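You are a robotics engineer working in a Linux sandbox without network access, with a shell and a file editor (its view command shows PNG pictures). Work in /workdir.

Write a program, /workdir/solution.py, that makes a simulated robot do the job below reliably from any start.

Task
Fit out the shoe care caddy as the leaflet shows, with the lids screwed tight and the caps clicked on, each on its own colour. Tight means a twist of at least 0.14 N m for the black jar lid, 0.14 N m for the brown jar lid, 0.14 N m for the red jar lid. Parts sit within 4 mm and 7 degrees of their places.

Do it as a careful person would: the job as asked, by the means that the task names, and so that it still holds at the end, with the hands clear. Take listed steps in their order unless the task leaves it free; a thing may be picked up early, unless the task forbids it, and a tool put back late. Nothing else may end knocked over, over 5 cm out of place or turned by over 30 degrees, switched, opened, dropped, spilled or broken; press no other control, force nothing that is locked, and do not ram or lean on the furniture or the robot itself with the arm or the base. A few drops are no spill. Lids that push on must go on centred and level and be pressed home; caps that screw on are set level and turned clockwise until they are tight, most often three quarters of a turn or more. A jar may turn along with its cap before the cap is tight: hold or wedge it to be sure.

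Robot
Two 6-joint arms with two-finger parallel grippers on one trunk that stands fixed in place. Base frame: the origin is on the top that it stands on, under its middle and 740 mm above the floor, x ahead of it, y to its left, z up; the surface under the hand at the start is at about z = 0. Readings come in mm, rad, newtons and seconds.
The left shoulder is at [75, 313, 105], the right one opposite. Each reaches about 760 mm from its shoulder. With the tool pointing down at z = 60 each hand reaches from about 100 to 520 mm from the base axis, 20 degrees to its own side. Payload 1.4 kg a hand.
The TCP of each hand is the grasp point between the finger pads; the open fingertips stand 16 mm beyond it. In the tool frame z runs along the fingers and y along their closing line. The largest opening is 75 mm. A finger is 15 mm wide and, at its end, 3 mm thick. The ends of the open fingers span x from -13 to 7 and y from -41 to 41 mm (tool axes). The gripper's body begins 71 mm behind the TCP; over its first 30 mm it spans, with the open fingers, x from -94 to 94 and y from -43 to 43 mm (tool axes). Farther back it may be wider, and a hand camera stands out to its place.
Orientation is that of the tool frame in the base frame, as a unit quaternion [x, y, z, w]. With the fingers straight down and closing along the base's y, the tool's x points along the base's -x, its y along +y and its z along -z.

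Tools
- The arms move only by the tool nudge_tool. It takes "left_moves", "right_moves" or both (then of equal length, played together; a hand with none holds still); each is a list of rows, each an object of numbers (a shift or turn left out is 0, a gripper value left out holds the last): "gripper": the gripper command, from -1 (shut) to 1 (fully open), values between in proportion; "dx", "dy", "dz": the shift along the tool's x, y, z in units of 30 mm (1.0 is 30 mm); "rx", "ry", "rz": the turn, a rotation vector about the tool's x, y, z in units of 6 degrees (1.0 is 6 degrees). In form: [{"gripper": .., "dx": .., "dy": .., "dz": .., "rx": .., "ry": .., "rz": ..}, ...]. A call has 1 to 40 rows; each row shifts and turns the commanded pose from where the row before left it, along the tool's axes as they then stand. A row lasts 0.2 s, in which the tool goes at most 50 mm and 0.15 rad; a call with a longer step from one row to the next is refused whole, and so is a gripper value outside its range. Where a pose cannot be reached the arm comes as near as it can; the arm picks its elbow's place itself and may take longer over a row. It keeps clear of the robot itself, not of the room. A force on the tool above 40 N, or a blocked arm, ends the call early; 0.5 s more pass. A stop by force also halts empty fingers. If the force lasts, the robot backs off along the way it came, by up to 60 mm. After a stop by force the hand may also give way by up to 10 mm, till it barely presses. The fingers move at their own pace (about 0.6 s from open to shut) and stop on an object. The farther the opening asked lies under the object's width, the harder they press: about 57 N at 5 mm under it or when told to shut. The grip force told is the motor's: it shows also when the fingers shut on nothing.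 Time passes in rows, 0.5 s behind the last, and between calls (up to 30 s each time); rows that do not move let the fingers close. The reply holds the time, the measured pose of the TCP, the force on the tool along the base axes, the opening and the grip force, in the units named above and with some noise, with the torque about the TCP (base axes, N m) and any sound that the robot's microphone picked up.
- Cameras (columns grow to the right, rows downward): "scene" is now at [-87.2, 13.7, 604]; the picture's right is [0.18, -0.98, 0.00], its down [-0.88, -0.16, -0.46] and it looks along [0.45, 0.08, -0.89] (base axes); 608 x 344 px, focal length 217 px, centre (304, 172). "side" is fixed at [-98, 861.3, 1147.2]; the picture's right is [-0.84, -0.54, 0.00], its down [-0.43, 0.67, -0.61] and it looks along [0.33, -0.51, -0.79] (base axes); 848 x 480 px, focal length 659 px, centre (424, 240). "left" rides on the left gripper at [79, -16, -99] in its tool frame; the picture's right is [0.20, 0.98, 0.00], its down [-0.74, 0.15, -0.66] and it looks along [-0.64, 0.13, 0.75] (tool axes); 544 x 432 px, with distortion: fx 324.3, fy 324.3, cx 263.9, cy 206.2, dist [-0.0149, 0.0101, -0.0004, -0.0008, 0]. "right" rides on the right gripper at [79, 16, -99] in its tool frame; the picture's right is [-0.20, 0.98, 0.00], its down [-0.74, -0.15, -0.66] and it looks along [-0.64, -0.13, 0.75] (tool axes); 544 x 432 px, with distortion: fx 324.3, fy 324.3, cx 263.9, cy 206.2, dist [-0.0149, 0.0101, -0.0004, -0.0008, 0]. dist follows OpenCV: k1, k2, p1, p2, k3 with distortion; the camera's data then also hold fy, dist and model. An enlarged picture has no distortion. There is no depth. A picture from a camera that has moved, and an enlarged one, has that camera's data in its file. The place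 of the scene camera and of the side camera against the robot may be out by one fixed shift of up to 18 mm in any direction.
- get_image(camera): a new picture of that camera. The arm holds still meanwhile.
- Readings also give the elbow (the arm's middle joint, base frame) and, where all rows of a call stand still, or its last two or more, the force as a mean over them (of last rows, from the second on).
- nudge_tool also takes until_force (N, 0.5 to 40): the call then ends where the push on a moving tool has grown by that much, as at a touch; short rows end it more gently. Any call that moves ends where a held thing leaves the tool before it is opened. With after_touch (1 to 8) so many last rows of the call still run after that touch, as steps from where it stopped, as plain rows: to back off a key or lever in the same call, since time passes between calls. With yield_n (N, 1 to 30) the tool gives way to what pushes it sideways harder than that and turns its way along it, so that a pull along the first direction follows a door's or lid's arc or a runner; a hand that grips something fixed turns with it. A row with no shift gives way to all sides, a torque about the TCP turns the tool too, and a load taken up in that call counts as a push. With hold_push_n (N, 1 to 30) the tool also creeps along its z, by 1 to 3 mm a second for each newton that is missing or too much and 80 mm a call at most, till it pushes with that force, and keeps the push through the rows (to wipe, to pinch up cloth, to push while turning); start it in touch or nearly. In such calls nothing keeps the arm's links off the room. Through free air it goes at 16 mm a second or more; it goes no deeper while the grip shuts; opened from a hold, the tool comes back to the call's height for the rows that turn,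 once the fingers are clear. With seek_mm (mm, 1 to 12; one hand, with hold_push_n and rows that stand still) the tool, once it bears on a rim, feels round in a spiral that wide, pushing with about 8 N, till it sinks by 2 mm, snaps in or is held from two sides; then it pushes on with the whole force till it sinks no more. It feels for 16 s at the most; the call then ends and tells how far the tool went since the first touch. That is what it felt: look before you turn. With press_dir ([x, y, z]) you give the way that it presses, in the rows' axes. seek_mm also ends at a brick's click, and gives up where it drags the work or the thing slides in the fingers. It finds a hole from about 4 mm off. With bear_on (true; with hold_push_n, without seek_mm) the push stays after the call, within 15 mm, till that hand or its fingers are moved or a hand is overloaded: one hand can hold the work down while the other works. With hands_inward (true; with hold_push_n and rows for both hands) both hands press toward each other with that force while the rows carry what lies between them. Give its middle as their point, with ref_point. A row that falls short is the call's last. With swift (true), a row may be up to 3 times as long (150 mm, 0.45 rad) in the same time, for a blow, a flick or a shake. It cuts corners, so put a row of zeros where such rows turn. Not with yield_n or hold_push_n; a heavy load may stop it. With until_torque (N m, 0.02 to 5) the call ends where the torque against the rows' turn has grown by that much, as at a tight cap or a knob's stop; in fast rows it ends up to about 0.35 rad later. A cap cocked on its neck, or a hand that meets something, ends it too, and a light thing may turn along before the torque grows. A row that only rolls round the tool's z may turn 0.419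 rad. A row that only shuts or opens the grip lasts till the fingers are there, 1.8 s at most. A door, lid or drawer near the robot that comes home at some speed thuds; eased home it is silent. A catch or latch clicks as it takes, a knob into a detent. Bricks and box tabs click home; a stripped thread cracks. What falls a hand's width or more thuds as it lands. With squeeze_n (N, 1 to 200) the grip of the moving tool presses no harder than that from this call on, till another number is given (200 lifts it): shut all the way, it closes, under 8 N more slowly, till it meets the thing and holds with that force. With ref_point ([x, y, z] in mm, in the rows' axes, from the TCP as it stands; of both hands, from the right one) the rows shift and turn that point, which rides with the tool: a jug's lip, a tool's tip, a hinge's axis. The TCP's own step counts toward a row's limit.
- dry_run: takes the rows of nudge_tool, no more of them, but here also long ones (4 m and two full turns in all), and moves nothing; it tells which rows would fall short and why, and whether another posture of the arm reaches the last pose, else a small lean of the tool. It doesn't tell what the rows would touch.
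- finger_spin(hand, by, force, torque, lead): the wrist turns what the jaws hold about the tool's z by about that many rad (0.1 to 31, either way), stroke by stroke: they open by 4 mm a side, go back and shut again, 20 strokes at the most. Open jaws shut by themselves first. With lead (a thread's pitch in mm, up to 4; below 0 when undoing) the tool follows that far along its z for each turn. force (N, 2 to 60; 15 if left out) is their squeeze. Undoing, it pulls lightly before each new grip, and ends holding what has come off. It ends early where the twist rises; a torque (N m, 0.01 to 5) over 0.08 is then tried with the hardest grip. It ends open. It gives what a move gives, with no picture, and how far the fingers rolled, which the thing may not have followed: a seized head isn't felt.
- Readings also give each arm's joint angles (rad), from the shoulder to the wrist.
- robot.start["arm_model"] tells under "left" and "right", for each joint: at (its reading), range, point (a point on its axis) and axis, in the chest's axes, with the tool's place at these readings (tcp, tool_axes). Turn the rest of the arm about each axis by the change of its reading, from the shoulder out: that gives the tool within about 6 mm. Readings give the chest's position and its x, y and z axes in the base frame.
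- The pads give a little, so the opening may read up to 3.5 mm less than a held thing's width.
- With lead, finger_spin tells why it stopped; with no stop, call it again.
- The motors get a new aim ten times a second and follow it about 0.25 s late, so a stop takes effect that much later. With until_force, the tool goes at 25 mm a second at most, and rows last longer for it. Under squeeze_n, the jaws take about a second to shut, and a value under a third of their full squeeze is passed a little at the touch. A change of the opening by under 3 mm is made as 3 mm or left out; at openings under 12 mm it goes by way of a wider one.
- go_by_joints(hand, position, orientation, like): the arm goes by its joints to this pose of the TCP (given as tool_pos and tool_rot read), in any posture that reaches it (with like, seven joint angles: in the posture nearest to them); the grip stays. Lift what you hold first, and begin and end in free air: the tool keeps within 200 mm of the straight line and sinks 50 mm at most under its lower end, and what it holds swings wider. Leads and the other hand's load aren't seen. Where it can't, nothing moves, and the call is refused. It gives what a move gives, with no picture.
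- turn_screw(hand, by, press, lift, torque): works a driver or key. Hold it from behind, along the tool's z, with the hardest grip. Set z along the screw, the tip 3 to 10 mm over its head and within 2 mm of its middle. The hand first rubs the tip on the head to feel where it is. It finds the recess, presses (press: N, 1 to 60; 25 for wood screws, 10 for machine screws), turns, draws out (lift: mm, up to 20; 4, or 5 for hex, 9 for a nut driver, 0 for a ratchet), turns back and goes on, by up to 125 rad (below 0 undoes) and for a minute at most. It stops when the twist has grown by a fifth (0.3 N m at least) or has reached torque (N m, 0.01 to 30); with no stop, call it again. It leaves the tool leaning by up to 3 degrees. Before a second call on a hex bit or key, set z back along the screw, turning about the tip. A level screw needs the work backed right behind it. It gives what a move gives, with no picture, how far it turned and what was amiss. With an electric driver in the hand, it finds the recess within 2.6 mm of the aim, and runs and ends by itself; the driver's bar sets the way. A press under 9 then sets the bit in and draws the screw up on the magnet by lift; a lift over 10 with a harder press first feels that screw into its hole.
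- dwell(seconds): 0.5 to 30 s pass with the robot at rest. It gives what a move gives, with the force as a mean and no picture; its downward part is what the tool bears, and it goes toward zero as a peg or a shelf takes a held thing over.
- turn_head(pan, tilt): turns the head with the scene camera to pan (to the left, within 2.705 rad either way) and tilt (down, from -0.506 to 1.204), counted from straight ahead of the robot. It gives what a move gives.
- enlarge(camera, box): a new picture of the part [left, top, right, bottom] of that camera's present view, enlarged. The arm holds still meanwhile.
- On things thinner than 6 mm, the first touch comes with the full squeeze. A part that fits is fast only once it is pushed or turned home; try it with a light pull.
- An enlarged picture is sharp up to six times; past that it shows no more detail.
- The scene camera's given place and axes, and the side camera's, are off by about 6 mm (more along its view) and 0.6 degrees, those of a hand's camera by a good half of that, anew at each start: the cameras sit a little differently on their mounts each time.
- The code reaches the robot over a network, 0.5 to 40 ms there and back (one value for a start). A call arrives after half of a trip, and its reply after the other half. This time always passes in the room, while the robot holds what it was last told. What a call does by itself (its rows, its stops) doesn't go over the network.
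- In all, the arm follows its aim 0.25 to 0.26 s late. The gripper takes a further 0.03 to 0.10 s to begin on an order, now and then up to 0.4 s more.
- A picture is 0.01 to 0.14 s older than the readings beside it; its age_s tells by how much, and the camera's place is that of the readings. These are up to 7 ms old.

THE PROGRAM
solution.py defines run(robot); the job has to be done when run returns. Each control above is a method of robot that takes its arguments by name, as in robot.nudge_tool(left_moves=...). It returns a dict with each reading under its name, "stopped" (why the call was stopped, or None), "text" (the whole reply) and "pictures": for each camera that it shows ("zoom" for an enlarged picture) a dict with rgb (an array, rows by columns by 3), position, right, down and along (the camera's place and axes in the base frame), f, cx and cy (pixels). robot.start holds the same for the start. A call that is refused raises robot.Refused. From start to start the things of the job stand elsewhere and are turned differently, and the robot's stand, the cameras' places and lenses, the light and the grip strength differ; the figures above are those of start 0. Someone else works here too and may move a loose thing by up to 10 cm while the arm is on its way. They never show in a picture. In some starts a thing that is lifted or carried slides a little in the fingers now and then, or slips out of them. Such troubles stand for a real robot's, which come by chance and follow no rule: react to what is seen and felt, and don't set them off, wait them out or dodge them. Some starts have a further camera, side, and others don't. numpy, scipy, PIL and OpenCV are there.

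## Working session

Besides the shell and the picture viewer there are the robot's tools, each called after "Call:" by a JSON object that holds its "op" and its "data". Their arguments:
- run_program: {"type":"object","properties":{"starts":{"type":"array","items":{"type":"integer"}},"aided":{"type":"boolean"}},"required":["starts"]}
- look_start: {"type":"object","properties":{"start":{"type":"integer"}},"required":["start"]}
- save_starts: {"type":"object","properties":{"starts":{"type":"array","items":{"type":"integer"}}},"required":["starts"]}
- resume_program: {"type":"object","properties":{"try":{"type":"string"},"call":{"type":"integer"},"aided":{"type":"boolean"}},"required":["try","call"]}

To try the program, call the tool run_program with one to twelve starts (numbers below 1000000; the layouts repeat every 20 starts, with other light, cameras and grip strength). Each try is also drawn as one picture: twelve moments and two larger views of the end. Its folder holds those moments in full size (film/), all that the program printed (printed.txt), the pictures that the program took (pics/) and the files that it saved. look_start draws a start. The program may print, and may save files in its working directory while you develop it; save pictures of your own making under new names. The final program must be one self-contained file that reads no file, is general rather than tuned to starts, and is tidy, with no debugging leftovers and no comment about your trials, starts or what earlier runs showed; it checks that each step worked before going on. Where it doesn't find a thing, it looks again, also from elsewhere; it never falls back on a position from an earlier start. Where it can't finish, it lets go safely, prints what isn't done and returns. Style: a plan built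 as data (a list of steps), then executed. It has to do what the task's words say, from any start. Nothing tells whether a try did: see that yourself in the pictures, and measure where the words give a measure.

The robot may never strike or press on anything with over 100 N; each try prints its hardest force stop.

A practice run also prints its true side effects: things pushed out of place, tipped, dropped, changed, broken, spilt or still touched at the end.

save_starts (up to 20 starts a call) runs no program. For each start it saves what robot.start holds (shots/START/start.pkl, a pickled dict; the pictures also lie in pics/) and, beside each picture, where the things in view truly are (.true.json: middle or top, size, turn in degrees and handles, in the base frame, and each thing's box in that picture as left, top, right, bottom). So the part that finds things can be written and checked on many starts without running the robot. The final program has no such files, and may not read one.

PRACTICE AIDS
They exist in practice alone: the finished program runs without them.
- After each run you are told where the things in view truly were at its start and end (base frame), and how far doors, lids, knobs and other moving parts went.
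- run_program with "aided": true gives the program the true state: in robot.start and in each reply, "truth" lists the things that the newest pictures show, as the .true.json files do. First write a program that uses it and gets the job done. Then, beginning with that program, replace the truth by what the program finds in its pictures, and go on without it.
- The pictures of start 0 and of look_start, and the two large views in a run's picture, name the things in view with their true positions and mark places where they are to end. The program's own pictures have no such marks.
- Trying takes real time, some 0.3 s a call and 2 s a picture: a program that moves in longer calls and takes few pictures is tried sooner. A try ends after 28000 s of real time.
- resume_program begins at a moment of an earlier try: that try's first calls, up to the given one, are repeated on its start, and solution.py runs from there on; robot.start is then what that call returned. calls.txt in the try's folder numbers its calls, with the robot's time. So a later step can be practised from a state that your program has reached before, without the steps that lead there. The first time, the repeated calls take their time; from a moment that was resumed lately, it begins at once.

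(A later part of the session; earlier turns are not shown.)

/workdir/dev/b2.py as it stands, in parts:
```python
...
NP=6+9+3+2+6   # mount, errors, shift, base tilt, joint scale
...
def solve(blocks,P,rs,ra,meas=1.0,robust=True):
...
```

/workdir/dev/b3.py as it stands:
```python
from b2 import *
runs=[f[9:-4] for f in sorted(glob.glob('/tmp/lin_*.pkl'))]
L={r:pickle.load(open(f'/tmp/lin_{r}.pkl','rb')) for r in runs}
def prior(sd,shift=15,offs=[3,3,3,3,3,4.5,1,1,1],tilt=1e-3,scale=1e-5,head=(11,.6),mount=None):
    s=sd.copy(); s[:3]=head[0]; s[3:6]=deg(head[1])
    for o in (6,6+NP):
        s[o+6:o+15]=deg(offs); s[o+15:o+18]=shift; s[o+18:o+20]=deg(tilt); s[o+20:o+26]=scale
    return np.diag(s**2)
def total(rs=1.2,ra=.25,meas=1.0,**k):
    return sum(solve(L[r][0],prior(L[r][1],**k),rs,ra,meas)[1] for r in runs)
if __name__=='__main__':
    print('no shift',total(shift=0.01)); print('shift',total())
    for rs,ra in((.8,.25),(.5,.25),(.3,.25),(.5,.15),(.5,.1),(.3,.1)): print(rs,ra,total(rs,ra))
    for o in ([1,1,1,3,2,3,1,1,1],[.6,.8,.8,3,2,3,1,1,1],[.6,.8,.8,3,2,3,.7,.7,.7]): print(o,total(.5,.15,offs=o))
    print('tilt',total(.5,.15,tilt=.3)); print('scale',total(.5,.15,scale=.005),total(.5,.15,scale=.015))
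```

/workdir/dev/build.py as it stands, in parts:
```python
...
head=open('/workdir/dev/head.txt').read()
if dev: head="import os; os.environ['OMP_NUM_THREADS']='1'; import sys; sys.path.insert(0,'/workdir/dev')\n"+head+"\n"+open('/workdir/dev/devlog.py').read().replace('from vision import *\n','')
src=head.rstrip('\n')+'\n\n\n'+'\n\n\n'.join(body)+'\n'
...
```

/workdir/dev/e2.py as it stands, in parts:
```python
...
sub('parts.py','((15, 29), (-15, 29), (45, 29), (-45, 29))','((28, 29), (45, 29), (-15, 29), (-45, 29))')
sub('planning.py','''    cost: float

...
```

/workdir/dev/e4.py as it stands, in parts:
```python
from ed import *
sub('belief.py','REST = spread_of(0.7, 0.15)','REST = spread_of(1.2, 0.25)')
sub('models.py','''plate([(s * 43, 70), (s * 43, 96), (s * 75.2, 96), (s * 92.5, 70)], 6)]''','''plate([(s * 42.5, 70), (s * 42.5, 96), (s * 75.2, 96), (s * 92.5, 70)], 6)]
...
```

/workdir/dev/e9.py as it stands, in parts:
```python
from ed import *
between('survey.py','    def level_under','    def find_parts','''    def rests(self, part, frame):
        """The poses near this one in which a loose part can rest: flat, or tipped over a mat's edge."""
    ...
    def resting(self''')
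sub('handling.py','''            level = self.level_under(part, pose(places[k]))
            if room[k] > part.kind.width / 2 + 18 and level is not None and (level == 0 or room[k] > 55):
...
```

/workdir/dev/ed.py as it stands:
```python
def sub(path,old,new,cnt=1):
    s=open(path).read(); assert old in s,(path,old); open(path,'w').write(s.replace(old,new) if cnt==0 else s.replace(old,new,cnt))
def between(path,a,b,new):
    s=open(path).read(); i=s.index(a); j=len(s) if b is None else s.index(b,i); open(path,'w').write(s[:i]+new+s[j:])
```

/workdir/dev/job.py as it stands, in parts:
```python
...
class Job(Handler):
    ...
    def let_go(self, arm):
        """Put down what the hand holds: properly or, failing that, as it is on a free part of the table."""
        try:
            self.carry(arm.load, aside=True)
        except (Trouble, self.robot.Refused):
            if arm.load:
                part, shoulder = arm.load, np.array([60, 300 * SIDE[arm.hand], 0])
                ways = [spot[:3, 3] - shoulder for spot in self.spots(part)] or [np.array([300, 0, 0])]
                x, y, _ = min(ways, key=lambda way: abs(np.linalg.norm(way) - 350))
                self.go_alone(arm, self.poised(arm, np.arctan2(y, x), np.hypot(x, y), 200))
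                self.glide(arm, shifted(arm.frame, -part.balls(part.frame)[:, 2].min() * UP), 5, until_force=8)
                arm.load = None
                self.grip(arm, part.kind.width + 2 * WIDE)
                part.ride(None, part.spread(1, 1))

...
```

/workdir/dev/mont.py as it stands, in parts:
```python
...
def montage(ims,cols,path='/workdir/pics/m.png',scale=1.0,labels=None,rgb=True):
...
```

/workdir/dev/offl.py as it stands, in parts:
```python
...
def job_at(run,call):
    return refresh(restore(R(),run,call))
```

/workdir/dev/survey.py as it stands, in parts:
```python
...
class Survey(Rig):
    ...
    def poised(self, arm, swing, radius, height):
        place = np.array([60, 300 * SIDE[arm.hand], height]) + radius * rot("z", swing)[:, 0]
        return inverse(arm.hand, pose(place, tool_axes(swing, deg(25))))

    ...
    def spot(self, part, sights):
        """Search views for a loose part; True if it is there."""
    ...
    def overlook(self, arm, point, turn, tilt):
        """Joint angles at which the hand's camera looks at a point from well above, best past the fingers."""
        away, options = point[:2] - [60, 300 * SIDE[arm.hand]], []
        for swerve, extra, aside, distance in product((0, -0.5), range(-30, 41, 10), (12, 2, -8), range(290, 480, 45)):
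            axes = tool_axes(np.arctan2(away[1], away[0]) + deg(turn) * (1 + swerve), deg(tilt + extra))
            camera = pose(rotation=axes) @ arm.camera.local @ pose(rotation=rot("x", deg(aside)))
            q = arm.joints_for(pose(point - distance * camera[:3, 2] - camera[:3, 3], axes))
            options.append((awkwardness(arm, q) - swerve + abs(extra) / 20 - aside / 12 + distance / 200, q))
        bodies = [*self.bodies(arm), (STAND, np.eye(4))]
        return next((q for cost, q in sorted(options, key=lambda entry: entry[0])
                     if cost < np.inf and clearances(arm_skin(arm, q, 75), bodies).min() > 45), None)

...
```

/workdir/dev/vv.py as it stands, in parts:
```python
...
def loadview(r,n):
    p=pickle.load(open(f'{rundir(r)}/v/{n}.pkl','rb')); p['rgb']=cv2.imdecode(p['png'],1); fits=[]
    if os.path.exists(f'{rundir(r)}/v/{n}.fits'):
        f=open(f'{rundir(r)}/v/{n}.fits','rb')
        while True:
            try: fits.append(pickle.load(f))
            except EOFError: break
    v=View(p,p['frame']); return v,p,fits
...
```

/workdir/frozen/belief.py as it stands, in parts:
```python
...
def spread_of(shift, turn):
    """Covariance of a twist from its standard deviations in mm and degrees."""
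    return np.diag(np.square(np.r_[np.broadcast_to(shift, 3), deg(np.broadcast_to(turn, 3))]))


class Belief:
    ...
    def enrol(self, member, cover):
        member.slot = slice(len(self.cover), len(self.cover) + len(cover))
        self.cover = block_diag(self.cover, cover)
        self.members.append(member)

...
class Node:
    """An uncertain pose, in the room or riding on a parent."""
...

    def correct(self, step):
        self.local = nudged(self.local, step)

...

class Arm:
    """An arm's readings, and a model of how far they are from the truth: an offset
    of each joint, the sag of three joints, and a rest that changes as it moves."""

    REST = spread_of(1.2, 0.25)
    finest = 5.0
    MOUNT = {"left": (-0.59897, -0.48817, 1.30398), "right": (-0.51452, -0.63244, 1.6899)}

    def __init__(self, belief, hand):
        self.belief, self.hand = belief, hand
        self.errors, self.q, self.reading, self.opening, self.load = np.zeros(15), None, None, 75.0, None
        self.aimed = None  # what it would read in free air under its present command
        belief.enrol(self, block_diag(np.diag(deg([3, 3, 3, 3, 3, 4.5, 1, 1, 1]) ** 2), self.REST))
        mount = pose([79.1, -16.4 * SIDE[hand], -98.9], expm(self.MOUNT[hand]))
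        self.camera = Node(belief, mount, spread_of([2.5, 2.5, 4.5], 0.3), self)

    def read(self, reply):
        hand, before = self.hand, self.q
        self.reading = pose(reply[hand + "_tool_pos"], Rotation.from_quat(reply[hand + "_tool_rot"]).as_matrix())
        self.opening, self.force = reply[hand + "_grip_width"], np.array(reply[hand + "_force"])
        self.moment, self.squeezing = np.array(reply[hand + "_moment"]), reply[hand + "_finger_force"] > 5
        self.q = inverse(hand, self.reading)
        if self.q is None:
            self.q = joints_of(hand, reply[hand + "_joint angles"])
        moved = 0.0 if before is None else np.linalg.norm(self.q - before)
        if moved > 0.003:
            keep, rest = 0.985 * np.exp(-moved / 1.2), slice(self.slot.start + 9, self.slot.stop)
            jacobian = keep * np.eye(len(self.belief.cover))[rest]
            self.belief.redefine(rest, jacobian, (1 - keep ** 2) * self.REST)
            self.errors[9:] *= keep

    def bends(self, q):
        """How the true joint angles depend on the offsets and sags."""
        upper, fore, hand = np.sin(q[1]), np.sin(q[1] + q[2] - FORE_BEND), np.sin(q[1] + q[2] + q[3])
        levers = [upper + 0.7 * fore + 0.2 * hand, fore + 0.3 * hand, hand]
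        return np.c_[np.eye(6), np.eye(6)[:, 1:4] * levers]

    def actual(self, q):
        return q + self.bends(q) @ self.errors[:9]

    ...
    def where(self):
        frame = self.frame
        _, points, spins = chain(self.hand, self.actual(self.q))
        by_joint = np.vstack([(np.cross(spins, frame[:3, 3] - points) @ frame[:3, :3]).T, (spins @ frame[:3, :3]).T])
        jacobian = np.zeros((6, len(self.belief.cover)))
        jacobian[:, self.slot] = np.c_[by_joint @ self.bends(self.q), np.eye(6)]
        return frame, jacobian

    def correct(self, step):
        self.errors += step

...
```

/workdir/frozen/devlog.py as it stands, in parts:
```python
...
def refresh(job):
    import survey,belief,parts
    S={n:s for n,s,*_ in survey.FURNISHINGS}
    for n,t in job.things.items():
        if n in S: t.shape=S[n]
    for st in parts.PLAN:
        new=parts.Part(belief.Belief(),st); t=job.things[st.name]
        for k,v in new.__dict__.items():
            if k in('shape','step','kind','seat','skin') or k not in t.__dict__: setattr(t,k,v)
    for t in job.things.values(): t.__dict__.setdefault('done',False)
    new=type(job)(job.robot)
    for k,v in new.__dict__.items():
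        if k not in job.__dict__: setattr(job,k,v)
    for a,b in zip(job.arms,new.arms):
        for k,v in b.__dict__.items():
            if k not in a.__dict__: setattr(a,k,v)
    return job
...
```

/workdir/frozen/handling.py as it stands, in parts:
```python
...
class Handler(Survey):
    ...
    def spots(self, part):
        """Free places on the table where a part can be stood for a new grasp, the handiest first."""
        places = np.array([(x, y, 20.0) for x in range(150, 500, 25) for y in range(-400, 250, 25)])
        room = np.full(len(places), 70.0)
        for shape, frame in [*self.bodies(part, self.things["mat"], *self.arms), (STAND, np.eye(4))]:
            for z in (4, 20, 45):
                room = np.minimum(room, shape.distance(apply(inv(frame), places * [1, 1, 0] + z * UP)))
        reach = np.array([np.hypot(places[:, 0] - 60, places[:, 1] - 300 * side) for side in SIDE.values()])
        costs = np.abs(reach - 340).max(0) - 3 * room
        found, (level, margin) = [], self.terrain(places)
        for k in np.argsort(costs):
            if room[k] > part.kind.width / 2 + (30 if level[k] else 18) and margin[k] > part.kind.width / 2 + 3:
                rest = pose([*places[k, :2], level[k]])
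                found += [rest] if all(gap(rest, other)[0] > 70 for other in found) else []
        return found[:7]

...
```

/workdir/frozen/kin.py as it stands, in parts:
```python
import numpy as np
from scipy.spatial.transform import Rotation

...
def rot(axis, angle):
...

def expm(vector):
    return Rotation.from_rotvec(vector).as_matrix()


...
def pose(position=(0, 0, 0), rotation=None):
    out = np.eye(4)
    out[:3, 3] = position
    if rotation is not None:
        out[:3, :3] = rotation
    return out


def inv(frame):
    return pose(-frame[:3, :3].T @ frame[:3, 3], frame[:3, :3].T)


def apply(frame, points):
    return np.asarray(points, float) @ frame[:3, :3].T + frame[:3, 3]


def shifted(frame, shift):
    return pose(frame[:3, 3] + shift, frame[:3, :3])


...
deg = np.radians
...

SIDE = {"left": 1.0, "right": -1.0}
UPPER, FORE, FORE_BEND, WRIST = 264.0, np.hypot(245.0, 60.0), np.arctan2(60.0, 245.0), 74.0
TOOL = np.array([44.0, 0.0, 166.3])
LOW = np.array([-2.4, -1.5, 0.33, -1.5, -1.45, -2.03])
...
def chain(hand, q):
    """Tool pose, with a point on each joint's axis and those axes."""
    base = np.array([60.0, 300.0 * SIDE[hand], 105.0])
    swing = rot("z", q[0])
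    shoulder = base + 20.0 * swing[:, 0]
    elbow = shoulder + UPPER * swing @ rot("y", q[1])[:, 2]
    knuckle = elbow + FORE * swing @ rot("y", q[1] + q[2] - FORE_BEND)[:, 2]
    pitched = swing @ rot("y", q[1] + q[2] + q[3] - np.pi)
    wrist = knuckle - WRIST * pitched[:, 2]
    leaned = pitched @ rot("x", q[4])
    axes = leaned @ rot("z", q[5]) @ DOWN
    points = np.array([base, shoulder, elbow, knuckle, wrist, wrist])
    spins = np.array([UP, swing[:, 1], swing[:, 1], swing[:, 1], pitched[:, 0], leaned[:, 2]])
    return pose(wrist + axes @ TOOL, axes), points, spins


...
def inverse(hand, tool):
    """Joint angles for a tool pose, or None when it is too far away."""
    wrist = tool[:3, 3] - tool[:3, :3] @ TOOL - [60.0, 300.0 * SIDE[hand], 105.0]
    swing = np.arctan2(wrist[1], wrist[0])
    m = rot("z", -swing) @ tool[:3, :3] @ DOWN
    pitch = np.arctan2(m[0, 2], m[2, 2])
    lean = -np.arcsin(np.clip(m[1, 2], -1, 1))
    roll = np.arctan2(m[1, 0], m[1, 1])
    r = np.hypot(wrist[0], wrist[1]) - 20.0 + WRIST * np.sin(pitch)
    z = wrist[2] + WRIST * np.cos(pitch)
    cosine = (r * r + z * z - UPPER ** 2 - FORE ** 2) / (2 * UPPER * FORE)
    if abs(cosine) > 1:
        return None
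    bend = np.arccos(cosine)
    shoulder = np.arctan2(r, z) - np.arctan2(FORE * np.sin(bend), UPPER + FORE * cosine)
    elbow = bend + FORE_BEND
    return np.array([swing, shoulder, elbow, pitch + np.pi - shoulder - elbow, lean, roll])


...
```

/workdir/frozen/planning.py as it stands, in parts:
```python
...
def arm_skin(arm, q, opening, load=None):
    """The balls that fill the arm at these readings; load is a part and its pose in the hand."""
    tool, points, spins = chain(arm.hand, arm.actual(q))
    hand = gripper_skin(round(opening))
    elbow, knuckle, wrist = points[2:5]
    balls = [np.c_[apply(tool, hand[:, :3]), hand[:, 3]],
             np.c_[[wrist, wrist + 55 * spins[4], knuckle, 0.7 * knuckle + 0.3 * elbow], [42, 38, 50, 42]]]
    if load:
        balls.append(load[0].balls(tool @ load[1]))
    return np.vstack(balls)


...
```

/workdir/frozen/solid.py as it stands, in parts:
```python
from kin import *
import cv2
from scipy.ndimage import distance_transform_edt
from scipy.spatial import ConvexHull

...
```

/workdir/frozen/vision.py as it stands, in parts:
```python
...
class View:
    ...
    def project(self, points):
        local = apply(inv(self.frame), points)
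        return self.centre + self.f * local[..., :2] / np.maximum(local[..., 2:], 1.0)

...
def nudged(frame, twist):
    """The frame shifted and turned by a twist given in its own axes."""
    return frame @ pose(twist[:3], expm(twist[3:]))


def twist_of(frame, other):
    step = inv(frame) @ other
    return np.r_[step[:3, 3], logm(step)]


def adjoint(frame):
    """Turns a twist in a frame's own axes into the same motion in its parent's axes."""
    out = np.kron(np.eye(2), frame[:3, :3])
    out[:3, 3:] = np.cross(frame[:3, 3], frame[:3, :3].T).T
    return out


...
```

```bash
cd /workdir/dev; export OMP_NUM_THREADS=1; cat > b4.py <<'E'
from b3 import *
k=dict(offs=[1,1,1,3,2,3,1,1,1],tilt=1.0)
for r in runs:
    x,n=solve(L[r][0],prior(L[r][1],**k),.5,.15)
    print(r,'head',L[r][3][:3,:3]@x[:3],np.degrees(x[3:6]))
    for h,o in(('L',6),('R',6+NP)): print('  ',h,np.degrees(x[o+6:o+15]),'shift',x[o+15:o+18],'tilt',np.degrees(x[o+18:o+20]))
for rs,ra in((.8,.25),(.5,.15),(.3,.15),(.3,.1),(.2,.07),(.1,.07),(.1,.03)): print(rs,ra,total(rs,ra,**k))
E
time python b4.py
```

```text
038_start13 head [-8.8  -0.41 13.87] [0.07 0.25 0.09]
   L [ 0.45 -0.62 -0.2   0.35 -2.58 -1.61  0.56  0.07 -0.11] shift [ 4.94  1.86 -2.7 ] tilt [ 0.18 -0.48]
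   R [ 0.04 -0.31 -0.45  1.52 -1.3  -5.52  0.23  0.86  0.27] shift [ 8.64 -1.03  0.27] tilt [-0.28 -0.35]
038_start18 head [ 1.   -0.22 13.94] [-0.09 -0.19  0.63]
   L [ 0.69  0.41  1.29  0.41 -2.19 -0.22  0.25 -0.42  0.62] shift [2.97 4.02 0.45] tilt [-0.   -1.17]
   R [ 0.67  1.62 -1.11 -0.92 -1.67 -4.63  0.07  0.98  0.3 ] shift [-5.11 -4.29  0.38] tilt [ 0.63 -1.23]
038_start19 head [ 0.39 -3.89  8.9 ] [ 0.59 -0.09  0.14]
   L [ 0.03 -0.18  0.39 -1.67 -0.46  1.73  0.33  0.09  0.31] shift [2.69 3.75 1.52] tilt [ 0.13 -0.52]
   R [ 0.19  0.66 -1.17 -2.64 -0.42 -0.8   0.37  0.64  0.4 ] shift [-3.36  2.22 -0.07] tilt [-0.05 -1.01]
038_start3 head [ 4.37 -0.97  8.09] [ 0.03 -0.46  0.58]
   L [-0.31  0.98  0.43  0.28  2.41 -0.48  0.16 -0.17  0.62] shift [-2.9  -1.67  0.6 ] tilt [-0.07 -1.27]
   R [ 0.97 -0.14 -0.16 -0.95 -1.99  1.44  0.47  0.61  0.64] shift [-3.01  4.43  1.96] tilt [ 0.06 -0.61]
039_start1 head [ 2.2  -4.81 -1.09] [-0.03  0.04  0.01]
   L [-0.21  0.18 -0.   -1.58  1.23  0.85  0.32  0.38  0.18] shift [-6.31  0.76  0.98] tilt [ 0.08 -0.87]
   R [-0.03  0.75  0.96  0.54 -0.99  4.84  0.13 -0.55  0.44] shift [ 2.69  6.4  -0.55] tilt [-0.05 -1.15]
039_start15 head [-8.27  4.91 16.05] [ 0.2  -0.45 -0.12]
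   L [-0.24  0.12 -0.17  6.1   1.24  0.23  0.2   0.13  0.7 ] shift [24.34 -2.53 -4.39] tilt [ 0.02 -0.29]
   R [ 0.2   0.44 -0.23 -3.78  1.1  -0.59  0.3   0.24  0.35] shift [-12.25  -6.1    1.51] tilt [-0.43 -1.01]
039_start16 head [-1.39 -4.27 10.48] [-0.   -0.   -0.15]
   L [-0.29  0.35  0.47 -2.49 -0.35  1.14  0.39 -0.52  0.78] shift [-9.2   6.44  0.03] tilt [-0.1  -1.06]
   R [-0.64  1.49 -1.01  3.    1.81 -0.66  0.11  0.94  0.27] shift [11.2  -0.13 -1.7 ] tilt [-0.27 -1.4 ]
039_start17 head [-1.25 -3.86  6.62] [-0.26  0.21 -0.11]
   L [-0.03  0.53 -0.07  1.95  0.28  1.74  0.21 -0.04  0.45] shift [ 5.79  3.25 -2.5 ] tilt [ 0.1  -0.97]
   R [ 0.23 -0.2  -0.14 -0.47 -1.02 -1.24  0.35  0.17  0.4 ] shift [-4.06  2.58 -0.34] tilt [-0.12 -0.48]
039_start4 head [-7.47  3.54 10.96] [-0.38 -0.22 -0.08]
   L [ 0.14  0.11 -0.6   3.76 -0.39  0.87  0.35  0.55  0.19] shift [ 8.96 -1.57 -3.71] tilt [ 0.2  -0.72]
   R [-0.4   1.22 -1.04  2.63  0.63 -1.04  0.26  0.42 -0.  ] shift [ 2.66 -4.07 -2.86] tilt [ 0.16 -1.3 ]
039_start7 head [-7.94  1.66 16.65] [-0.6   0.35 -0.27]
   L [-0.02 -0.17  0.04  0.67 -1.02  0.67  0.48  0.19  0.53] shift [ 1.84  1.02 -0.67] tilt [ 0.08 -0.64]
   R [-0.25 -0.09  0.39  3.09 -0.06 -4.12  0.37  0.2   0.5 ] shift [10.59 -3.46 -2.44] tilt [ 0.14 -0.96]
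039_start8 head [-13.64   1.43   9.83] [-0.03  0.26 -0.33]
   L [ 0.35 -0.02 -0.61  4.7  -1.26  2.1   0.27  0.15  0.56] shift [17.62  1.97 -5.59] tilt [-0.   -0.42]
   R [-0.4   0.16  0.37 -0.19  2.19  1.21  0.35  0.2  -0.01] shift [ 4.26 -5.05  1.09] tilt [-0.34 -0.97]
039_start9 head [-7.07 -4.14 11.14] [ 0.06 -0.3   0.1 ]
   L [-0.05  0.13 -0.44  2.35  0.08 -0.25  0.21  0.44  0.23] shift [15.57  3.25 -2.35] tilt [ 0.28 -0.63]
   R [ 0.17  0.74 -0.08 -3.03  0.01  1.31  0.22  0.35  0.41] shift [-4.8   2.24  1.64] tilt [ 0.03 -1.27]
0.8 0.25 19744.3442733615
0.5 0.15 18976.20612368887
0.3 0.15 19122.62493767241
0.3 0.1 19033.864307694825
0.2 0.07 19523.46443944648
0.1 0.07 20341.72413811222
0.1 0.03 20917.108710343226
real	0m2.289s
user	0m2.198s
sys	0m0.084s
```

```bash
cd /workdir/dev; export OMP_NUM_THREADS=1; cat > b5.py <<'E'
from b3 import *
def fit(r,P,mean,rs,ra,meas=1):
    B=[(b[0]+b[1]@mean,*b[1:]) for b in L[r][0]]
    x,n=solve(B,P,rs,ra,meas); return x+mean,n
def mean_of(r,tilt=-.85,sag=(.3,.25,.35),sh=0.3):
    m=np.zeros(len(L[r][1]))
    for o in(6,6+NP): m[o+19]=deg(tilt); m[o+12:o+15]=deg(sag); m[o+7]=deg(sh)
    return m
def tot(rs=.45,ra=.13,meas=1,m={},**k):
    k=dict(dict(offs=[.6,.7,.7,3,2,3,.4,.5,.5],tilt=.35,shift=[10,4,3]),**k)
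    return round(sum(fit(r,prior(L[r][1],**k),mean_of(r,**m),rs,ra,meas)[1] for r in runs),1)
print(tot())
for sc in(.002,.005,.01): print('scale',sc,tot(scale=sc))
for j in range(6): print('scale',j,tot(scale=np.eye(6)[j]*.007+1e-6))
for me in(.7,1.4,2): print('meas',me,tot(meas=me))
for rs,ra in((.6,.13),(.35,.13),(.45,.09),(.45,.18)): print(rs,ra,tot(rs,ra))
X=[]
for r in runs:
    x,_=fit(r,prior(L[r][1],offs=[.8,.8,.8,3,2,3,.5,.5,.5],tilt=.5,shift=[12,5,4],scale=.005),mean_of(r),.45,.13)
    for o in(6,6+NP): X.append(x[o:o+NP]*np.r_[1,1,1,[57.3]*12,1,1,1,57.3,57.3,[100]*6])
X=np.array(X); print('mean L',X[::2].mean(0)); print('mean R',X[1::2].mean(0)); print('sd',X.std(0))
for i in range(15,20):
    A=np.c_[X[:,9:12],np.ones(len(X))]; k=np.linalg.lstsq(A,X[:,i],rcond=None)[0]; print(i,k,(X[:,i]-A@k).std())
E
time python b5.py
```

```text
18746.0
scale 0.002 18638.8
scale 0.005 18620.3
scale 0.01 18671.5
scale 0 18748.5
scale 1 18753.6
scale 2 18760.2
scale 3 18737.0
scale 4 18584.0
scale 5 18778.9
meas 0.7 17940.9
meas 1.4 19943.8
meas 2 21667.0
0.6 0.13 18817.1
0.35 0.13 18819.8
0.45 0.09 18669.9
0.45 0.18 18930.5
mean L [ 0.27 -0.6  -0.19 -0.03 -0.    0.1   0.09  0.17 -0.08  1.46 -0.28  0.56  0.31  0.05  0.5   5.03  0.99 -1.95  0.07 -0.78  0.11  0.13  0.12 -0.13 -0.85  0.07]
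mean R [ 0.68  0.02 -0.47 -0.1   0.21 -0.19  0.01  0.38 -0.15 -0.14 -0.14 -0.79  0.36  0.39  0.46  0.15 -0.73  0.4  -0.05 -0.97  0.11 -0.04  0.07  0.2  -0.4   0.06]
sd [2.15 2.43 4.2  0.17 0.23 0.24 0.38 0.41 0.44 2.46 1.33 2.2  0.11 0.29 0.27 8.05 2.14 2.15 0.21 0.32 0.22 0.23 0.16 0.33 0.44 0.1 ]
15 [ 3.02 -0.04  0.09  0.61] 3.168799886234856
16 [ 0.05 -1.12  0.63 -0.06] 0.9795634427650832
17 [-0.69  0.17 -0.1  -0.3 ] 1.3377950597425599
18 [ 0.02 -0.07 -0.01 -0.02] 0.18110423501218795
19 [ 0.05 -0.09  0.   -0.92] 0.2790733608233845
real	0m4.673s
user	0m4.506s
sys	0m0.151s
```

```bash
cd /workdir/dev; export OMP_NUM_THREADS=1; cat > e10.py <<'E'
from ed import *
between('belief.py','class Arm:','    def read(self','''class Arm:
    """An arm's readings, and a model of how far they are from the truth: the pose of its foot,
    an offset of each joint, the sag of three joints, and a rest that changes as it moves."""

    REST = spread_of(0.7, 0.16)
    finest = 5.0
    MOUNT = {"left": (-0.59897, -0.48817, 1.30398), "right": (-0.51452, -0.63244, 1.6899)}

    def __init__(self, belief, hand):
        self.belief, self.hand = belief, hand
        self.q, self.reading, self.opening, self.load = None, None, 75.0, None
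        self.aimed = None  # what it would read in free air under its present command
        self.errors = np.r_[deg([0, 0.3, 0, 0, 0, 0, 0.3, 0.3, 0.4]), np.zeros(6)]
        belief.enrol(self, block_diag(np.diag(deg([1, 1, 1, 3, 2.5, 4, 0.6, 0.6, 0.6]) ** 2), self.REST))
        self.foot = Node(belief, pose(FOOT[hand], rot("y", deg(-0.87))), spread_of([12, 5, 4], [0.4, 0.4, 0.1]))
        mount = pose([79.1, -16.4 * SIDE[hand], -98.9], expm(self.MOUNT[hand]))
        self.camera = Node(belief, mount, spread_of([2.5, 2.5, 4.5], 0.3), self)

''')
between('belief.py','    def actual(self','    def correct(self, step):\n        self.errors','''    def chain(self, q):
        """As chain, for the arm as it truly stands at these readings."""
        tool, points, spins = chain(self.hand, q + self.bends(q) @ self.errors[:9])
        stand = self.foot.local @ pose(-FOOT[self.hand])
        return nudged(stand @ tool, self.errors[9:]), apply(stand, points), spins @ stand[:3, :3].T

    def tool_at(self, q):
        return self.chain(q)[0]

    def joints_for(self, tool):
        """The readings at which the tool truly has this pose, or None."""
        actual = inverse(self.hand, shifted(inv(self.foot.local) @ nudged(tool, -self.errors[9:]), FOOT[self.hand]))
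        if actual is None:
            return None
        return actual - self.bends(actual - self.errors[:6]) @ self.errors[:9]

    @property
    def frame(self):
        return self.tool_at(self.q)

    def where(self):
        frame, points, spins = self.chain(self.q)
        by_joint = np.vstack([(np.cross(spins, frame[:3, 3] - points) @ frame[:3, :3]).T, (spins @ frame[:3, :3]).T])
        jacobian = np.zeros((6, len(self.belief.cover)))
        jacobian[:, self.slot] = np.c_[by_joint @ self.bends(self.q), np.eye(6)]
        jacobian[:, self.foot.slot] = adjoint(inv(frame) @ self.foot.local)
        return frame, jacobian

''')
sub('belief.py','chain(self.hand, self.actual(self.q))','self.chain(self.q)')
sub('planning.py','chain(arm.hand, arm.actual(q))','arm.chain(q)')
sub('kin.py','''SIDE = {"left": 1.0, "right": -1.0}
''','''SIDE = {"left": 1.0, "right": -1.0}
FOOT = {hand: np.array([60.0, 300.0 * side, 105.0]) for hand, side in SIDE.items()}
''')
sub('kin.py','''    base = np.array([60.0, 300.0 * SIDE[hand], 105.0])
    swing = rot("z", q[0])
    shoulder = base +''','''    swing = rot("z", q[0])
    shoulder = FOOT[hand] +''')
sub('kin.py','np.array([base, shoulder,','np.array([FOOT[hand], shoulder,')
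sub('kin.py','- [60.0, 300.0 * SIDE[hand], 105.0]','- FOOT[hand]')
sub('kin.py','''def expm(vector):
    return Rotation.from_rotvec(vector).as_matrix()''','''def expm(vector):
    return cv2.Rodrigues(np.array(vector, float))[0]''')
sub('kin.py','import numpy as np\n','import cv2\nimport numpy as np\n')
sub('survey.py','np.array([60, 300 * SIDE[arm.hand], height]) +','np.r_[FOOT[arm.hand][:2], height] +')
sub('survey.py','point[:2] - [60, 300 * SIDE[arm.hand]], []','point[:2] - FOOT[arm.hand][:2], []')
sub('handling.py','np.array([np.hypot(places[:, 0] - 60, places[:, 1] - 300 * side) for side in SIDE.values()])','np.array([np.linalg.norm((places - foot)[:, :2], axis=1) for foot in FOOT.values()])')
sub('job.py','''                part, shoulder = arm.load, np.array([60, 300 * SIDE[arm.hand], 0])
                ways = [spot[:3, 3] - shoulder for''','''                part = arm.load
                ways = [spot[:3, 3] - FOOT[arm.hand] for''')
sub('devlog.py','''    for a,b in zip(job.arms,new.arms):
''','''    for a,b in zip(job.arms,new.arms):
        if 'foot' not in a.__dict__: a.foot=belief.Node(job.belief,pose(FOOT[a.hand]),belief.spread_of(3,0.1))
''')
E
python e10.py; grep -n "actual(" *.py | grep -v "^e[0-9]\|^b[0-9]" | head; python - <<'E'
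from offl import *
j=job_at('039_start4',557); a=j.arms[1]; a.foot.local=nudged(a.foot.local,np.array([10,3,-2,.01,-.02,0]))
t=a.frame; print(a.joints_for(t)-a.q)
f,J=a.where(); import copy
for s,m in((a.slot,a),(a.foot.slot,a.foot)):
    for i in range(s.stop-s.start):
        e=np.zeros(s.stop-s.start); e[i]=1e-5; m.correct(e); d=twist_of(f,a.frame)/1e-5; m.correct(-e); print(np.abs(d-J[:,s.start+i]).max().round(2),end=' ')
E
echo; W=200 ./lg 039_start5 "done red jar" | grep -v "^ *fit\|^view" | awk 'NR<8 || /TROUBLE|stroke|turning|meet/' | head -60
```

```text
[-0. -0.  0. -0.  0.  0.]
0.0 0.0 0.0 0.0 0.0 0.0 0.0 0.0 0.0 0.0 0.0 0.0 0.0 0.0 0.0 0.0 0.0 0.0 0.0 0.0 0.0 
=== checkpoint 175 done red jar
leg black lid left to black jar costs [np.float64(6.9)] hold [-4.62 0. 21.83] [0.34 0. -0.94]
#176 t=373.0 r n=32 tool=[24.05 -691.96 235.63] F=[-0.2 1.5 -1.1] M=[0.02 0. 0.01] w=56.6 ff=0.1 
#177 t=381.9 l n=40 g=64.0 tool=[166.14 -177.17 92.41] F=[-0.2 -3.4 0.2] M=[0.03 0.04 0.01] w=63.6 ff=0.1 
#178 t=382.8 l n=2 g=64.0 tool=[169.46 -176.78 69.18] F=[0.9 -3.5 0.8] M=[0.01 0.01 0.02] w=63.6 ff=0.0 
#180 t=384.5 l n=3 tool=[170.02 -175.33 69.59] F=[0.5 -3.2 1.3] M=[0.01 0.01 0.02] w=63.6 ff=0.1 
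#181 t=386.6 l n=8 tool=[170.69 -184.55 32.33] F=[0.3 -3.3 0.5] M=[0.03 0.04 0.03] w=63.6 ff=0.1 
turning right cost 8.1 sweep 40 [0.64 0. -0.77]
stroke 40 twist 0.03 F (0.0, 0.0, 0.0) [0.22 -0.35 37.43] [169.0, 190.0, 31.0] y-60 t0 [169.0, 190.0, 53.0] y7 t0
stroke 80 twist 0.05 F (0.0, 0.0, 0.0) [-0.01 0.1 36.98] [168.0, 190.0, 31.0] y-63 t0 [168.0, 190.0, 53.0] y-33 t0
stroke 120 twist 0.03 F (0.0, 0.0, 0.0) [-0.08 0.46 36.79] [168.0, 191.0, 31.0] y-63 t0 [168.0, 191.0, 53.0] y-74 t0
stroke 160 twist 0.05 F (0.0, 0.0, 0.0) [-0.01 -0.47 36.72] [169.0, 190.0, 31.0] y-64 t0 [169.0, 190.0, 52.0] y-114 t0
stroke 200 twist 0.06 F (0.0, 0.0, 0.0) [0.09 -0.22 36.06] [168.0, 190.0, 31.0] y-64 t0 [168.0, 190.0, 52.0] y-154 t0
stroke 240 twist 0.06 F (0.0, 0.0, 0.0) [-0.53 -0.8 36.11] [168.0, 190.0, 31.0] y-65 t0 [168.0, 190.0, 52.0] y165 t0
stroke 280 twist 0.03 F (0.0, 0.0, 0.0) [0. -0. 35.7] [168.0, 191.0, 31.0] y-65 t0 [168.0, 191.0, 51.0] y125 t0
stroke 320 twist 0.03 F (0.0, 0.0, 0.0) [0. -0. 35.37] [168.0, 191.0, 31.0] y-66 t0 [168.0, 191.0, 51.0] y84 t0
stroke 360 twist 0.05 F (0.0, 0.0, 0.0) [-0.38 -0.68 35.23] [169.0, 190.0, 31.0] y-67 t0 [169.0, 190.0, 51.0] y44 t0
stroke 400 twist 0.06 F (0.0, 0.0, 0.0) [-0.37 -0.07 34.8] [169.0, 191.0, 31.0] y-67 t0 [169.0, 191.0, 50.0] y3 t0
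stroke 440 twist 0.12 F (0.0, 0.0, 0.0) [-0.42 -0.79 34.6] [169.0, 190.0, 31.0] y-69 t0 [169.0, 190.0, 50.0] y-37 t0
stroke 480 twist 0.10 F (0.0, 0.0, 0.0) [0. -0. 34.3] [169.0, 190.0, 31.0] y-93 t0 [169.0, 190.0, 50.0] y-76 t0
#301 t=586.2 r n=13 tool=[158.58 181.78 40.52] F=[-3.7 -3. 29.6] M=[-0.01 -0.47 0.11] w=50.4 ff=57.6 right hand out of reach, approached as far as the arm can: row 10 (row 10: the arm would meet the r
TROUBLE black lid the right arm fell short of its aim
TROUBLE black lid row 1 steps farther than a row can; nothing moved
turning right cost 7.9 sweep 40 [0.64 0. -0.77]
stroke 40 twist 0.13 F (0.0, 0.0, 0.0) [-1.58 -0.14 35.42] [169.0, 191.0, 31.0] y-153 t0 [169.0, 191.0, 50.0] y-136 t0
stroke 80 twist 0.10 F (0.0, 0.0, 0.0) [-0.95 -0.53 35.39] [170.0, 191.0, 31.0] y167 t0 [170.0, 191.0, 50.0] y-176 t0
stroke 120 twist 0.05 F (0.0, 0.0, 0.0) [-1.03 0.33 35.4] [169.0, 192.0, 31.0] y127 t0 [169.0, 192.0, 50.0] y144 t0
stroke 160 twist 0.14 F (0.0, 0.0, 0.0) [0. 0. 36.68] [169.0, 191.0, 31.0] y88 t0 [169.0, 191.0, 50.0] y104 t0
stroke 200 twist 0.06 F (0.0, 0.0, 0.0) [0. 0. 36.36] [170.0, 192.0, 31.0] y48 t0 [170.0, 192.0, 50.0] y64 t0
stroke 240 twist 0.06 F (0.0, 0.0, 0.0) [-1.36 -0.84 35.] [169.0, 190.0, 31.0] y7 t0 [169.0, 190.0, 50.0] y24 t0
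stroke 280 twist 0.10 F (0.0, 0.0, 0.0) [-0.74 -0.12 35.09] [170.0, 191.0, 31.0] y-33 t0 [170.0, 191.0, 50.0] y-16 t0
stroke 320 twist 0.03 F (0.0, 0.0, 0.0) [-0.66 0.04 34.54] [169.0, 192.0, 31.0] y-74 t0 [169.0, 192.0, 50.0] y-57 t0
stroke 360 twist 0.07 F (0.0, 0.0, 0.0) [-0.54 -0.69 34.58] [170.0, 191.0, 31.0] y-114 t0 [170.0, 191.0, 50.0] y-97 t0
#398 t=727.9 r n=13 tool=[159.73 183.32 44.79] F=[-2.6 -0.4 26.3] M=[-0.2 -0.3 0.28] w=50.6 ff=57.5 right hand out of reach, approached as far as the arm can: row 10 (row 10: the arm would meet the ro
TROUBLE black lid the right arm fell short of its aim
TROUBLE black lid there is no free way for the right arm
TROUBLE black lid row 1 steps farther than a row can; nothing moved
turning right cost 7.9 sweep 40 [0.64 0. -0.77]
TROUBLE black lid the black lid is not where it was
turning right cost 8.0 sweep 40 [0.64 0. -0.77]
TROUBLE black lid the black lid is not where it was
```

```bash
cd /workdir/dev; W=330 ./lg 039_start5 | grep -B7 -A8 "would meet" | head -50; W=170 ./lg 039_start1 | grep -n "blue cap" | head -60
```

```text
 fit v94 black lid: share 0.42 n 83 blur 2.0 d [0.11 -0.24 -0.31] [0.23 -0.28 0.02] chi 0.8
 fit v94 black lid: share 0.49 n 92 blur 5.1 d [-1.33 -0.53 0.27] [-0.11 -0.87 -0.01] chi 0.8
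stroke 480 twist 0.10 F (0.0, 0.0, 0.0) [0. -0. 34.3] [169.0, 190.0, 31.0] y-93 t0 [169.0, 190.0, 50.0] y-76 t0
#297 t=580.1 r n=1 {'squeeze_n': 200} g=0.0 tool=[162.59 182.72 54.21] F=[0.6 0.9 0.3] M=[0. -0.03 0.] w=50.4 ff=58.0 
#298 t=581.9 r n=6 tool=[160.57 177.1 43.07] F=[-3.7 -2. 23.7] M=[0.2 -0.33 -0.01] w=50.4 ff=57.7 
#299 t=582.9 r n=2 tool=[159.68 176.97 40.23] F=[-1.7 -3.1 26.] M=[0.2 -0.36 -0.01] w=50.4 ff=57.8 
#300 t=583.6 r n=1 tool=[160.27 176.46 39.57] F=[-1.7 -3.3 30.6] M=[0.15 -0.27 -0.02] w=50.4 ff=57.6 
#301 t=586.2 r n=13 tool=[158.58 181.78 40.52] F=[-3.7 -3. 29.6] M=[-0.01 -0.47 0.11] w=50.4 ff=57.6 right hand out of reach, approached as far as the arm can: row 10 (row 10: the arm would meet the robot's body; short by 4.0 mm and 0.07 rad)
TROUBLE black lid the right arm fell short of its aim
=== checkpoint 301 trouble
#302 t=586.9 l n=1 tool=[31.13 696.77 234.9] F=[-0.3 1.3 0.3] M=[-0.02 -0.01 0.01] w=59.4 ff=0.1 
#303 t=589.3 r n=9 tool=[161.75 185.26 51.47] F=[-4.3 -1.6 15.4] M=[-0.27 -0.08 -0.13] w=50.4 ff=57.7 
#304 t=590.2 r n=1 g=57.4 tool=[160.32 182.14 41.3] F=[-1. 1.8 3.] M=[-0.1 -0.02 -0.03] w=57.3 ff=0.0 
#305 t=599.2 r n=40 tool=[284.86 -660.47 252.89] F=[-0.7 1.6 -1.5] M=[-0.02 0. -0.04] w=57.5 ff=0.0 
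TROUBLE black lid row 1 steps farther than a row can; nothing moved
=== checkpoint 306 trouble
--
 fit v116 caddy: share 0.84 n 336 blur 2.4 d [0.09 -0.26 0.13] [-0.21 -0.04 -0.04] chi 0.9
 fit v116 black lid: share 0.49 n 89 blur 2.0 d [-0.32 -0.43 -0.79] [0.09 -0.32 -0.01] chi 1.5
 fit v116 black lid: share 0.52 n 92 blur 5.2 d [-0.78 -0.47 -0.47] [-0.04 -0.81 -0.] chi 0.6
stroke 360 twist 0.07 F (0.0, 0.0, 0.0) [-0.54 -0.69 34.58] [170.0, 191.0, 31.0] y-114 t0 [170.0, 191.0, 50.0] y-97 t0
#395 t=722.9 r n=1 {'squeeze_n': 200} g=0.0 tool=[162.34 184.82 56.85] F=[-1.1 -1.4 -0.1] M=[-0.02 -0.03 -0.02] w=50.6 ff=58.2 
#396 t=724.6 r n=6 tool=[160.83 179.1 44.94] F=[-2.1 -1.1 23.] M=[-0.06 -0.19 0.02] w=50.6 ff=58.2 
#397 t=725.4 r n=1 tool=[160.82 178.68 43.38] F=[-3.1 -1.7 26.8] M=[-0.17 -0.33 0.] w=50.6 ff=57.4 
#398 t=727.9 r n=13 tool=[159.73 183.32 44.79] F=[-2.6 -0.4 26.3] M=[-0.2 -0.3 0.28] w=50.6 ff=57.5 right hand out of reach, approached as far as the arm can: row 10 (row 10: the arm would meet the robot's body; short by 3.0 mm and 0.052 rad)
TROUBLE black lid the right arm fell short of its aim
=== checkpoint 398 trouble
#399 t=728.7 l n=1 tool=[31.56 696.03 234.7] F=[0.2 -0.1 -0.7] M=[-0.01 0.01 0.01] w=59.4 ff=0.0 
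#400 t=730.6 r n=7 tool=[161.5 186.81 54.81] F=[-3. -0.9 13.5] M=[-0.3 0.14 -0.06] w=50.6 ff=57.3 
#401 t=731.6 r n=1 g=57.6 tool=[158.79 182.79 44.67] F=[-0.6 -0.8 0.4] M=[0. -0.05 0.] w=57.6 ff=0.1 
TROUBLE black lid there is no free way for the right arm
=== checkpoint 401 trouble
#402 t=732.4 l n=1 tool=[31.56 696.03 234.7] F=[-0.3 -0.1 0.] M=[0.01 -0.04 -0.02] w=59.4 ff=0.1 
188: fit v10 blue cap: share 0.94 n 128 blur 3.3 d [3.98 0.58 0.09] [-0.01 -0.01 0.04] chi 0.9
189: fit v10 blue cap: share 0.94 n 128 blur 3.3 d [0.1 -0.04 0.02] [-0. -0.01 0.] chi 0.1
190: spot blue cap 0.70 [498.08 -271.46 0.02] [0. -0. 1.]
191: fit v10 blue cap: share 0.91 n 119 blur 3.6 d [-1.54 0.09 -4.36] [0. 2.77 0.] chi 1.1
192: fit v10 blue cap: share 0.92 n 119 blur 3.7 d [-0.06 -0.01 -0.12] [-0. 0.5 -0.] chi 0.1
193: spot blue cap 0.66 [505.33 -275. 14.89] [-0. 1. 0.]
194: fit v10 blue cap: share 0.61 n 70 blur 3.7 d [3.79 -0.09 0.03] [-0. 2.73 0.] chi 0.9
195: fit v10 blue cap: share 0.52 n 61 blur 3.7 d [0.59 -0.02 -0.19] [-0. -0.12 0.] chi 0.1
196: spot blue cap 0.33 [483.97 -280.63 14.88] [0. 1. 0.]
197: fit v10 blue cap: share 0.58 n 70 blur 3.7 d [1.59 0.03 -2.45] [0. 1.26 0.] chi 0.6
198: fit v10 blue cap: share 0.61 n 73 blur 3.7 d [0.58 0.01 0.06] [0. 0.03 0.] chi 0.1
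199: spot blue cap 0.43 [499.9 -258.36 14.91] [0. 1. -0.]
200: fit v10 blue cap: share 0.90 n 116 blur 3.3 d [2.79 2.86 -0.08] [-0. -0.01 0.03] chi 0.9
201: fit v10 blue cap: share 0.90 n 116 blur 3.3 d [0.09 0.05 0.01] [0. -0.01 -0.] chi 0.1
202: spot blue cap 0.62 [496.88 -270.91 24.59] [-0. -0. -1.]
203: fit v10 blue cap: share 0.94 n 128 blur 3.3 d [0. -0. 0.02] [-0. -0.01 -0.] chi 0.1
305: fit v24 blue cap: share 0.83 n 101 blur 0.7 d [-0.91 2.49 -2.34] [0.03 0.24 -0.01] chi 4.5
306: fit v24 blue cap: share 0.80 n 103 blur 3.8 d [-3.78 1.57 0.01] [0.02 -0.06 0.01] chi 1.2
307: fit v24 blue cap: share 0.80 n 103 blur 3.9 d [-0.17 -0.06 0.24] [0.02 -0.08 0.02] chi 0.3
308: fit v24 blue cap: share 0.62 n 102 blur 4.3 d [-2.91 0. 2.38] [-0.01 31.84 -0.02] chi 4.1
309: fit v24 blue cap: share 0.82 n 102 blur 4.4 d [-5.18 -0.39 0.66] [0.01 14.46 -0.02] chi 2.3
310: fit v24 blue cap: share 0.70 n 109 blur 3.8 d [-1.96 -0.98 1.02] [0. -0.15 0.04] chi 1.1
311: fit v24 blue cap: share 0.70 n 109 blur 3.8 d [-0.07 -0.03 0.92] [-0. -0.13 0.04] chi 0.8
312: opinion blue cap [(0.7, 0.6, array([0., 0., 1.])), (0.63, 0.6, array([-0., 1., -0.])), (0.43, 0.5, array([-0., 0., -1.]))]
313: fit v24 blue cap: share 0.80 n 105 blur 3.9 d [0.06 0.05 0.2] [0.02 -0.07 0.02] chi 0.3
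314: cap end blue cap facing 0.80 low -0.07 middle -0.05
1249: fit v145 blue cap: share 0.15 n 115 blur 0.6 d [-0. 0.22 0.04] [0.01 -0.02 0.02] chi 0.4
1250: fit v145 blue cap: share 0.39 n 114 blur 5.8 d [-7.99 -4.79 -0.04] [-0. 0.01 0.] chi 1.6
1251:TROUBLE white bottle the blue cap is not where it was
1301: fit v160 blue cap: share 0.25 n 124 blur 0.5 d [0.05 0.28 -0.06] [-0. 0. 0.] chi 0.5
1302: fit v160 blue cap: share 0.36 n 124 blur 5.3 d [7.48 -5.33 0.03] [-0. 0. -0.] chi 1.5
1303:missing blue cap [428.0, -415.0, 55.0] y161 t0
1311: fit v162 blue cap: share 0.90 n 33 blur 3.0 d [0.12 1.83 -0.02] [0. -0. 0.] chi 0.5
1312: fit v162 blue cap: share 1.00 n 28 blur 2.9 d [-0.16 0.23 -0.] [0. -0. 0.] chi 0.1
1313: spot blue cap 0.42 [421.96 -425.94 8.] [0. 0. 1.]
1314: fit v162 blue cap: share 0.93 n 27 blur 3.0 d [-0.75 -2.77 0.04] [0. 0. -0.] chi 0.8
1315: fit v162 blue cap: share 0.92 n 48 blur 2.7 d [-0.28 -0.26 0.01] [0. 0. 0.] chi 0.1
1316: spot blue cap 0.63 [420.98 -424.97 32.59] [0. -0. -1.]
1317: fit v162 blue cap: share 0.90 n 51 blur 2.7 d [-0. 0.01 0.] [0. 0. 0.] chi 0.0
1318:found blue cap True [420.97 -424.98 32.6] [0. -0. -1.]
1326: fit v168 blue cap: share 0.77 n 50 blur 0.5 d [0.12 -0.04 0.07] [0.02 0.01 -0.04] chi 0.3
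1374: fit v176 blue cap: share 0.89 n 34 blur 0.7 d [0.38 0.52 0.48] [-0. 0.04 0.01] chi 1.0
1393: fit v183 blue cap: share 1.00 n 34 blur 0.2 d [-0.03 -0.03 0.04] [0. 0. -0.] chi 0.4
1400: fit v184 blue cap: share 0.91 n 30 blur 0.5 d [0.23 0.32 0.39] [-0.01 0.02 -0.01] chi 0.6
1419: fit v191 blue cap: share 1.00 n 25 blur 0.1 d [-0.01 0.01 0.01] [0. 0. 0.] chi 0.1
1435: fit v193 blue cap: share 0.91 n 30 blur 0.6 d [0.43 0.04 0.23] [0.01 -0.01 -0.07] chi 1.1
1537:leg blue cap right to None costs [np.float64(14.6), np.float64(7.4)] hold [7.07 0. 9.76] [-0.71 0. 0.71]
1541: fit v209 blue cap: share 0.19 n 109 blur 0.7 d [-0.18 -0.44 -0.4] [0.05 0.05 0.04] chi 0.9
1542: fit v209 blue cap: share 0.32 n 108 blur 7.7 d [6.3 -13.26 0.02] [0. 0.02 -0.02] chi 2.4
1543:TROUBLE blue cap the blue cap is not where it was
1556: fit v214 blue cap: share 0.03 n 116 blur 0.1 d [-0. 0. -0.] [0. 0. 0.] chi 0.0
1557: fit v214 blue cap: share 0.09 n 116 blur 5.7 d [3.75 1.37 -0.] [0. -0. -0.] chi 0.7
1558:missing blue cap [133.0, 28.0, 55.0] y1 t0
1566: fit v215 blue cap: share 0.55 n 104 blur 3.0 d [-1.02 -3.2 0.04] [-0. -0. -0.01] chi 0.9
1567: fit v215 blue cap: share 0.53 n 104 blur 3.0 d [-0.02 -0.07 -0.] [-0. -0. -0.] chi 0.0
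1568: spot blue cap 0.32 [332.21 -668.97 -0.] [0. -0. 1.]
1569: fit v215 blue cap: share 0.59 n 110 blur 2.8 d [0.06 -1.3 0.01] [0. 0. -0.] chi 0.4
1570: fit v215 blue cap: share 0.60 n 112 blur 2.8 d [0.06 -0.03 -0.01] [0.01 0. 0.] chi 0.1
1571: spot blue cap 0.26 [393.36 -679.02 -0.01] [-0. 0. 1.]
1572: fit v215 blue cap: share 0.47 n 41 blur 2.8 d [3.58 -2.88 0.09] [-0. 0. 0.] chi 1.3
```

```bash
cd /workdir/dev; export OMP_NUM_THREADS=1; cat > r5.py <<'E'
from vv import *
r=sys.argv[1]; pt=np.array(eval(sys.argv[3]),float); mm=float(sys.argv[4]); out=[]; ns=eval(sys.argv[2])
for n in ns:
    v,p,f=loadview(r,n); size=420
    px=v.project(pt); half=mm*v.f/np.linalg.norm(pt-v.frame[:3,3]); k=size/2/half
    out.append(cv2.warpAffine(v.rgb,np.array([[k,0,size/2-k*px[0]],[0,k,size/2-k*px[1]]]),(size,size),flags=cv2.INTER_CUBIC))
montage(out,3,labels=ns)
E
python r5.py 039_start1 "[10,24,145,160,162,209]" "(480,-290,12)" 130
```

```text
(no output)
```

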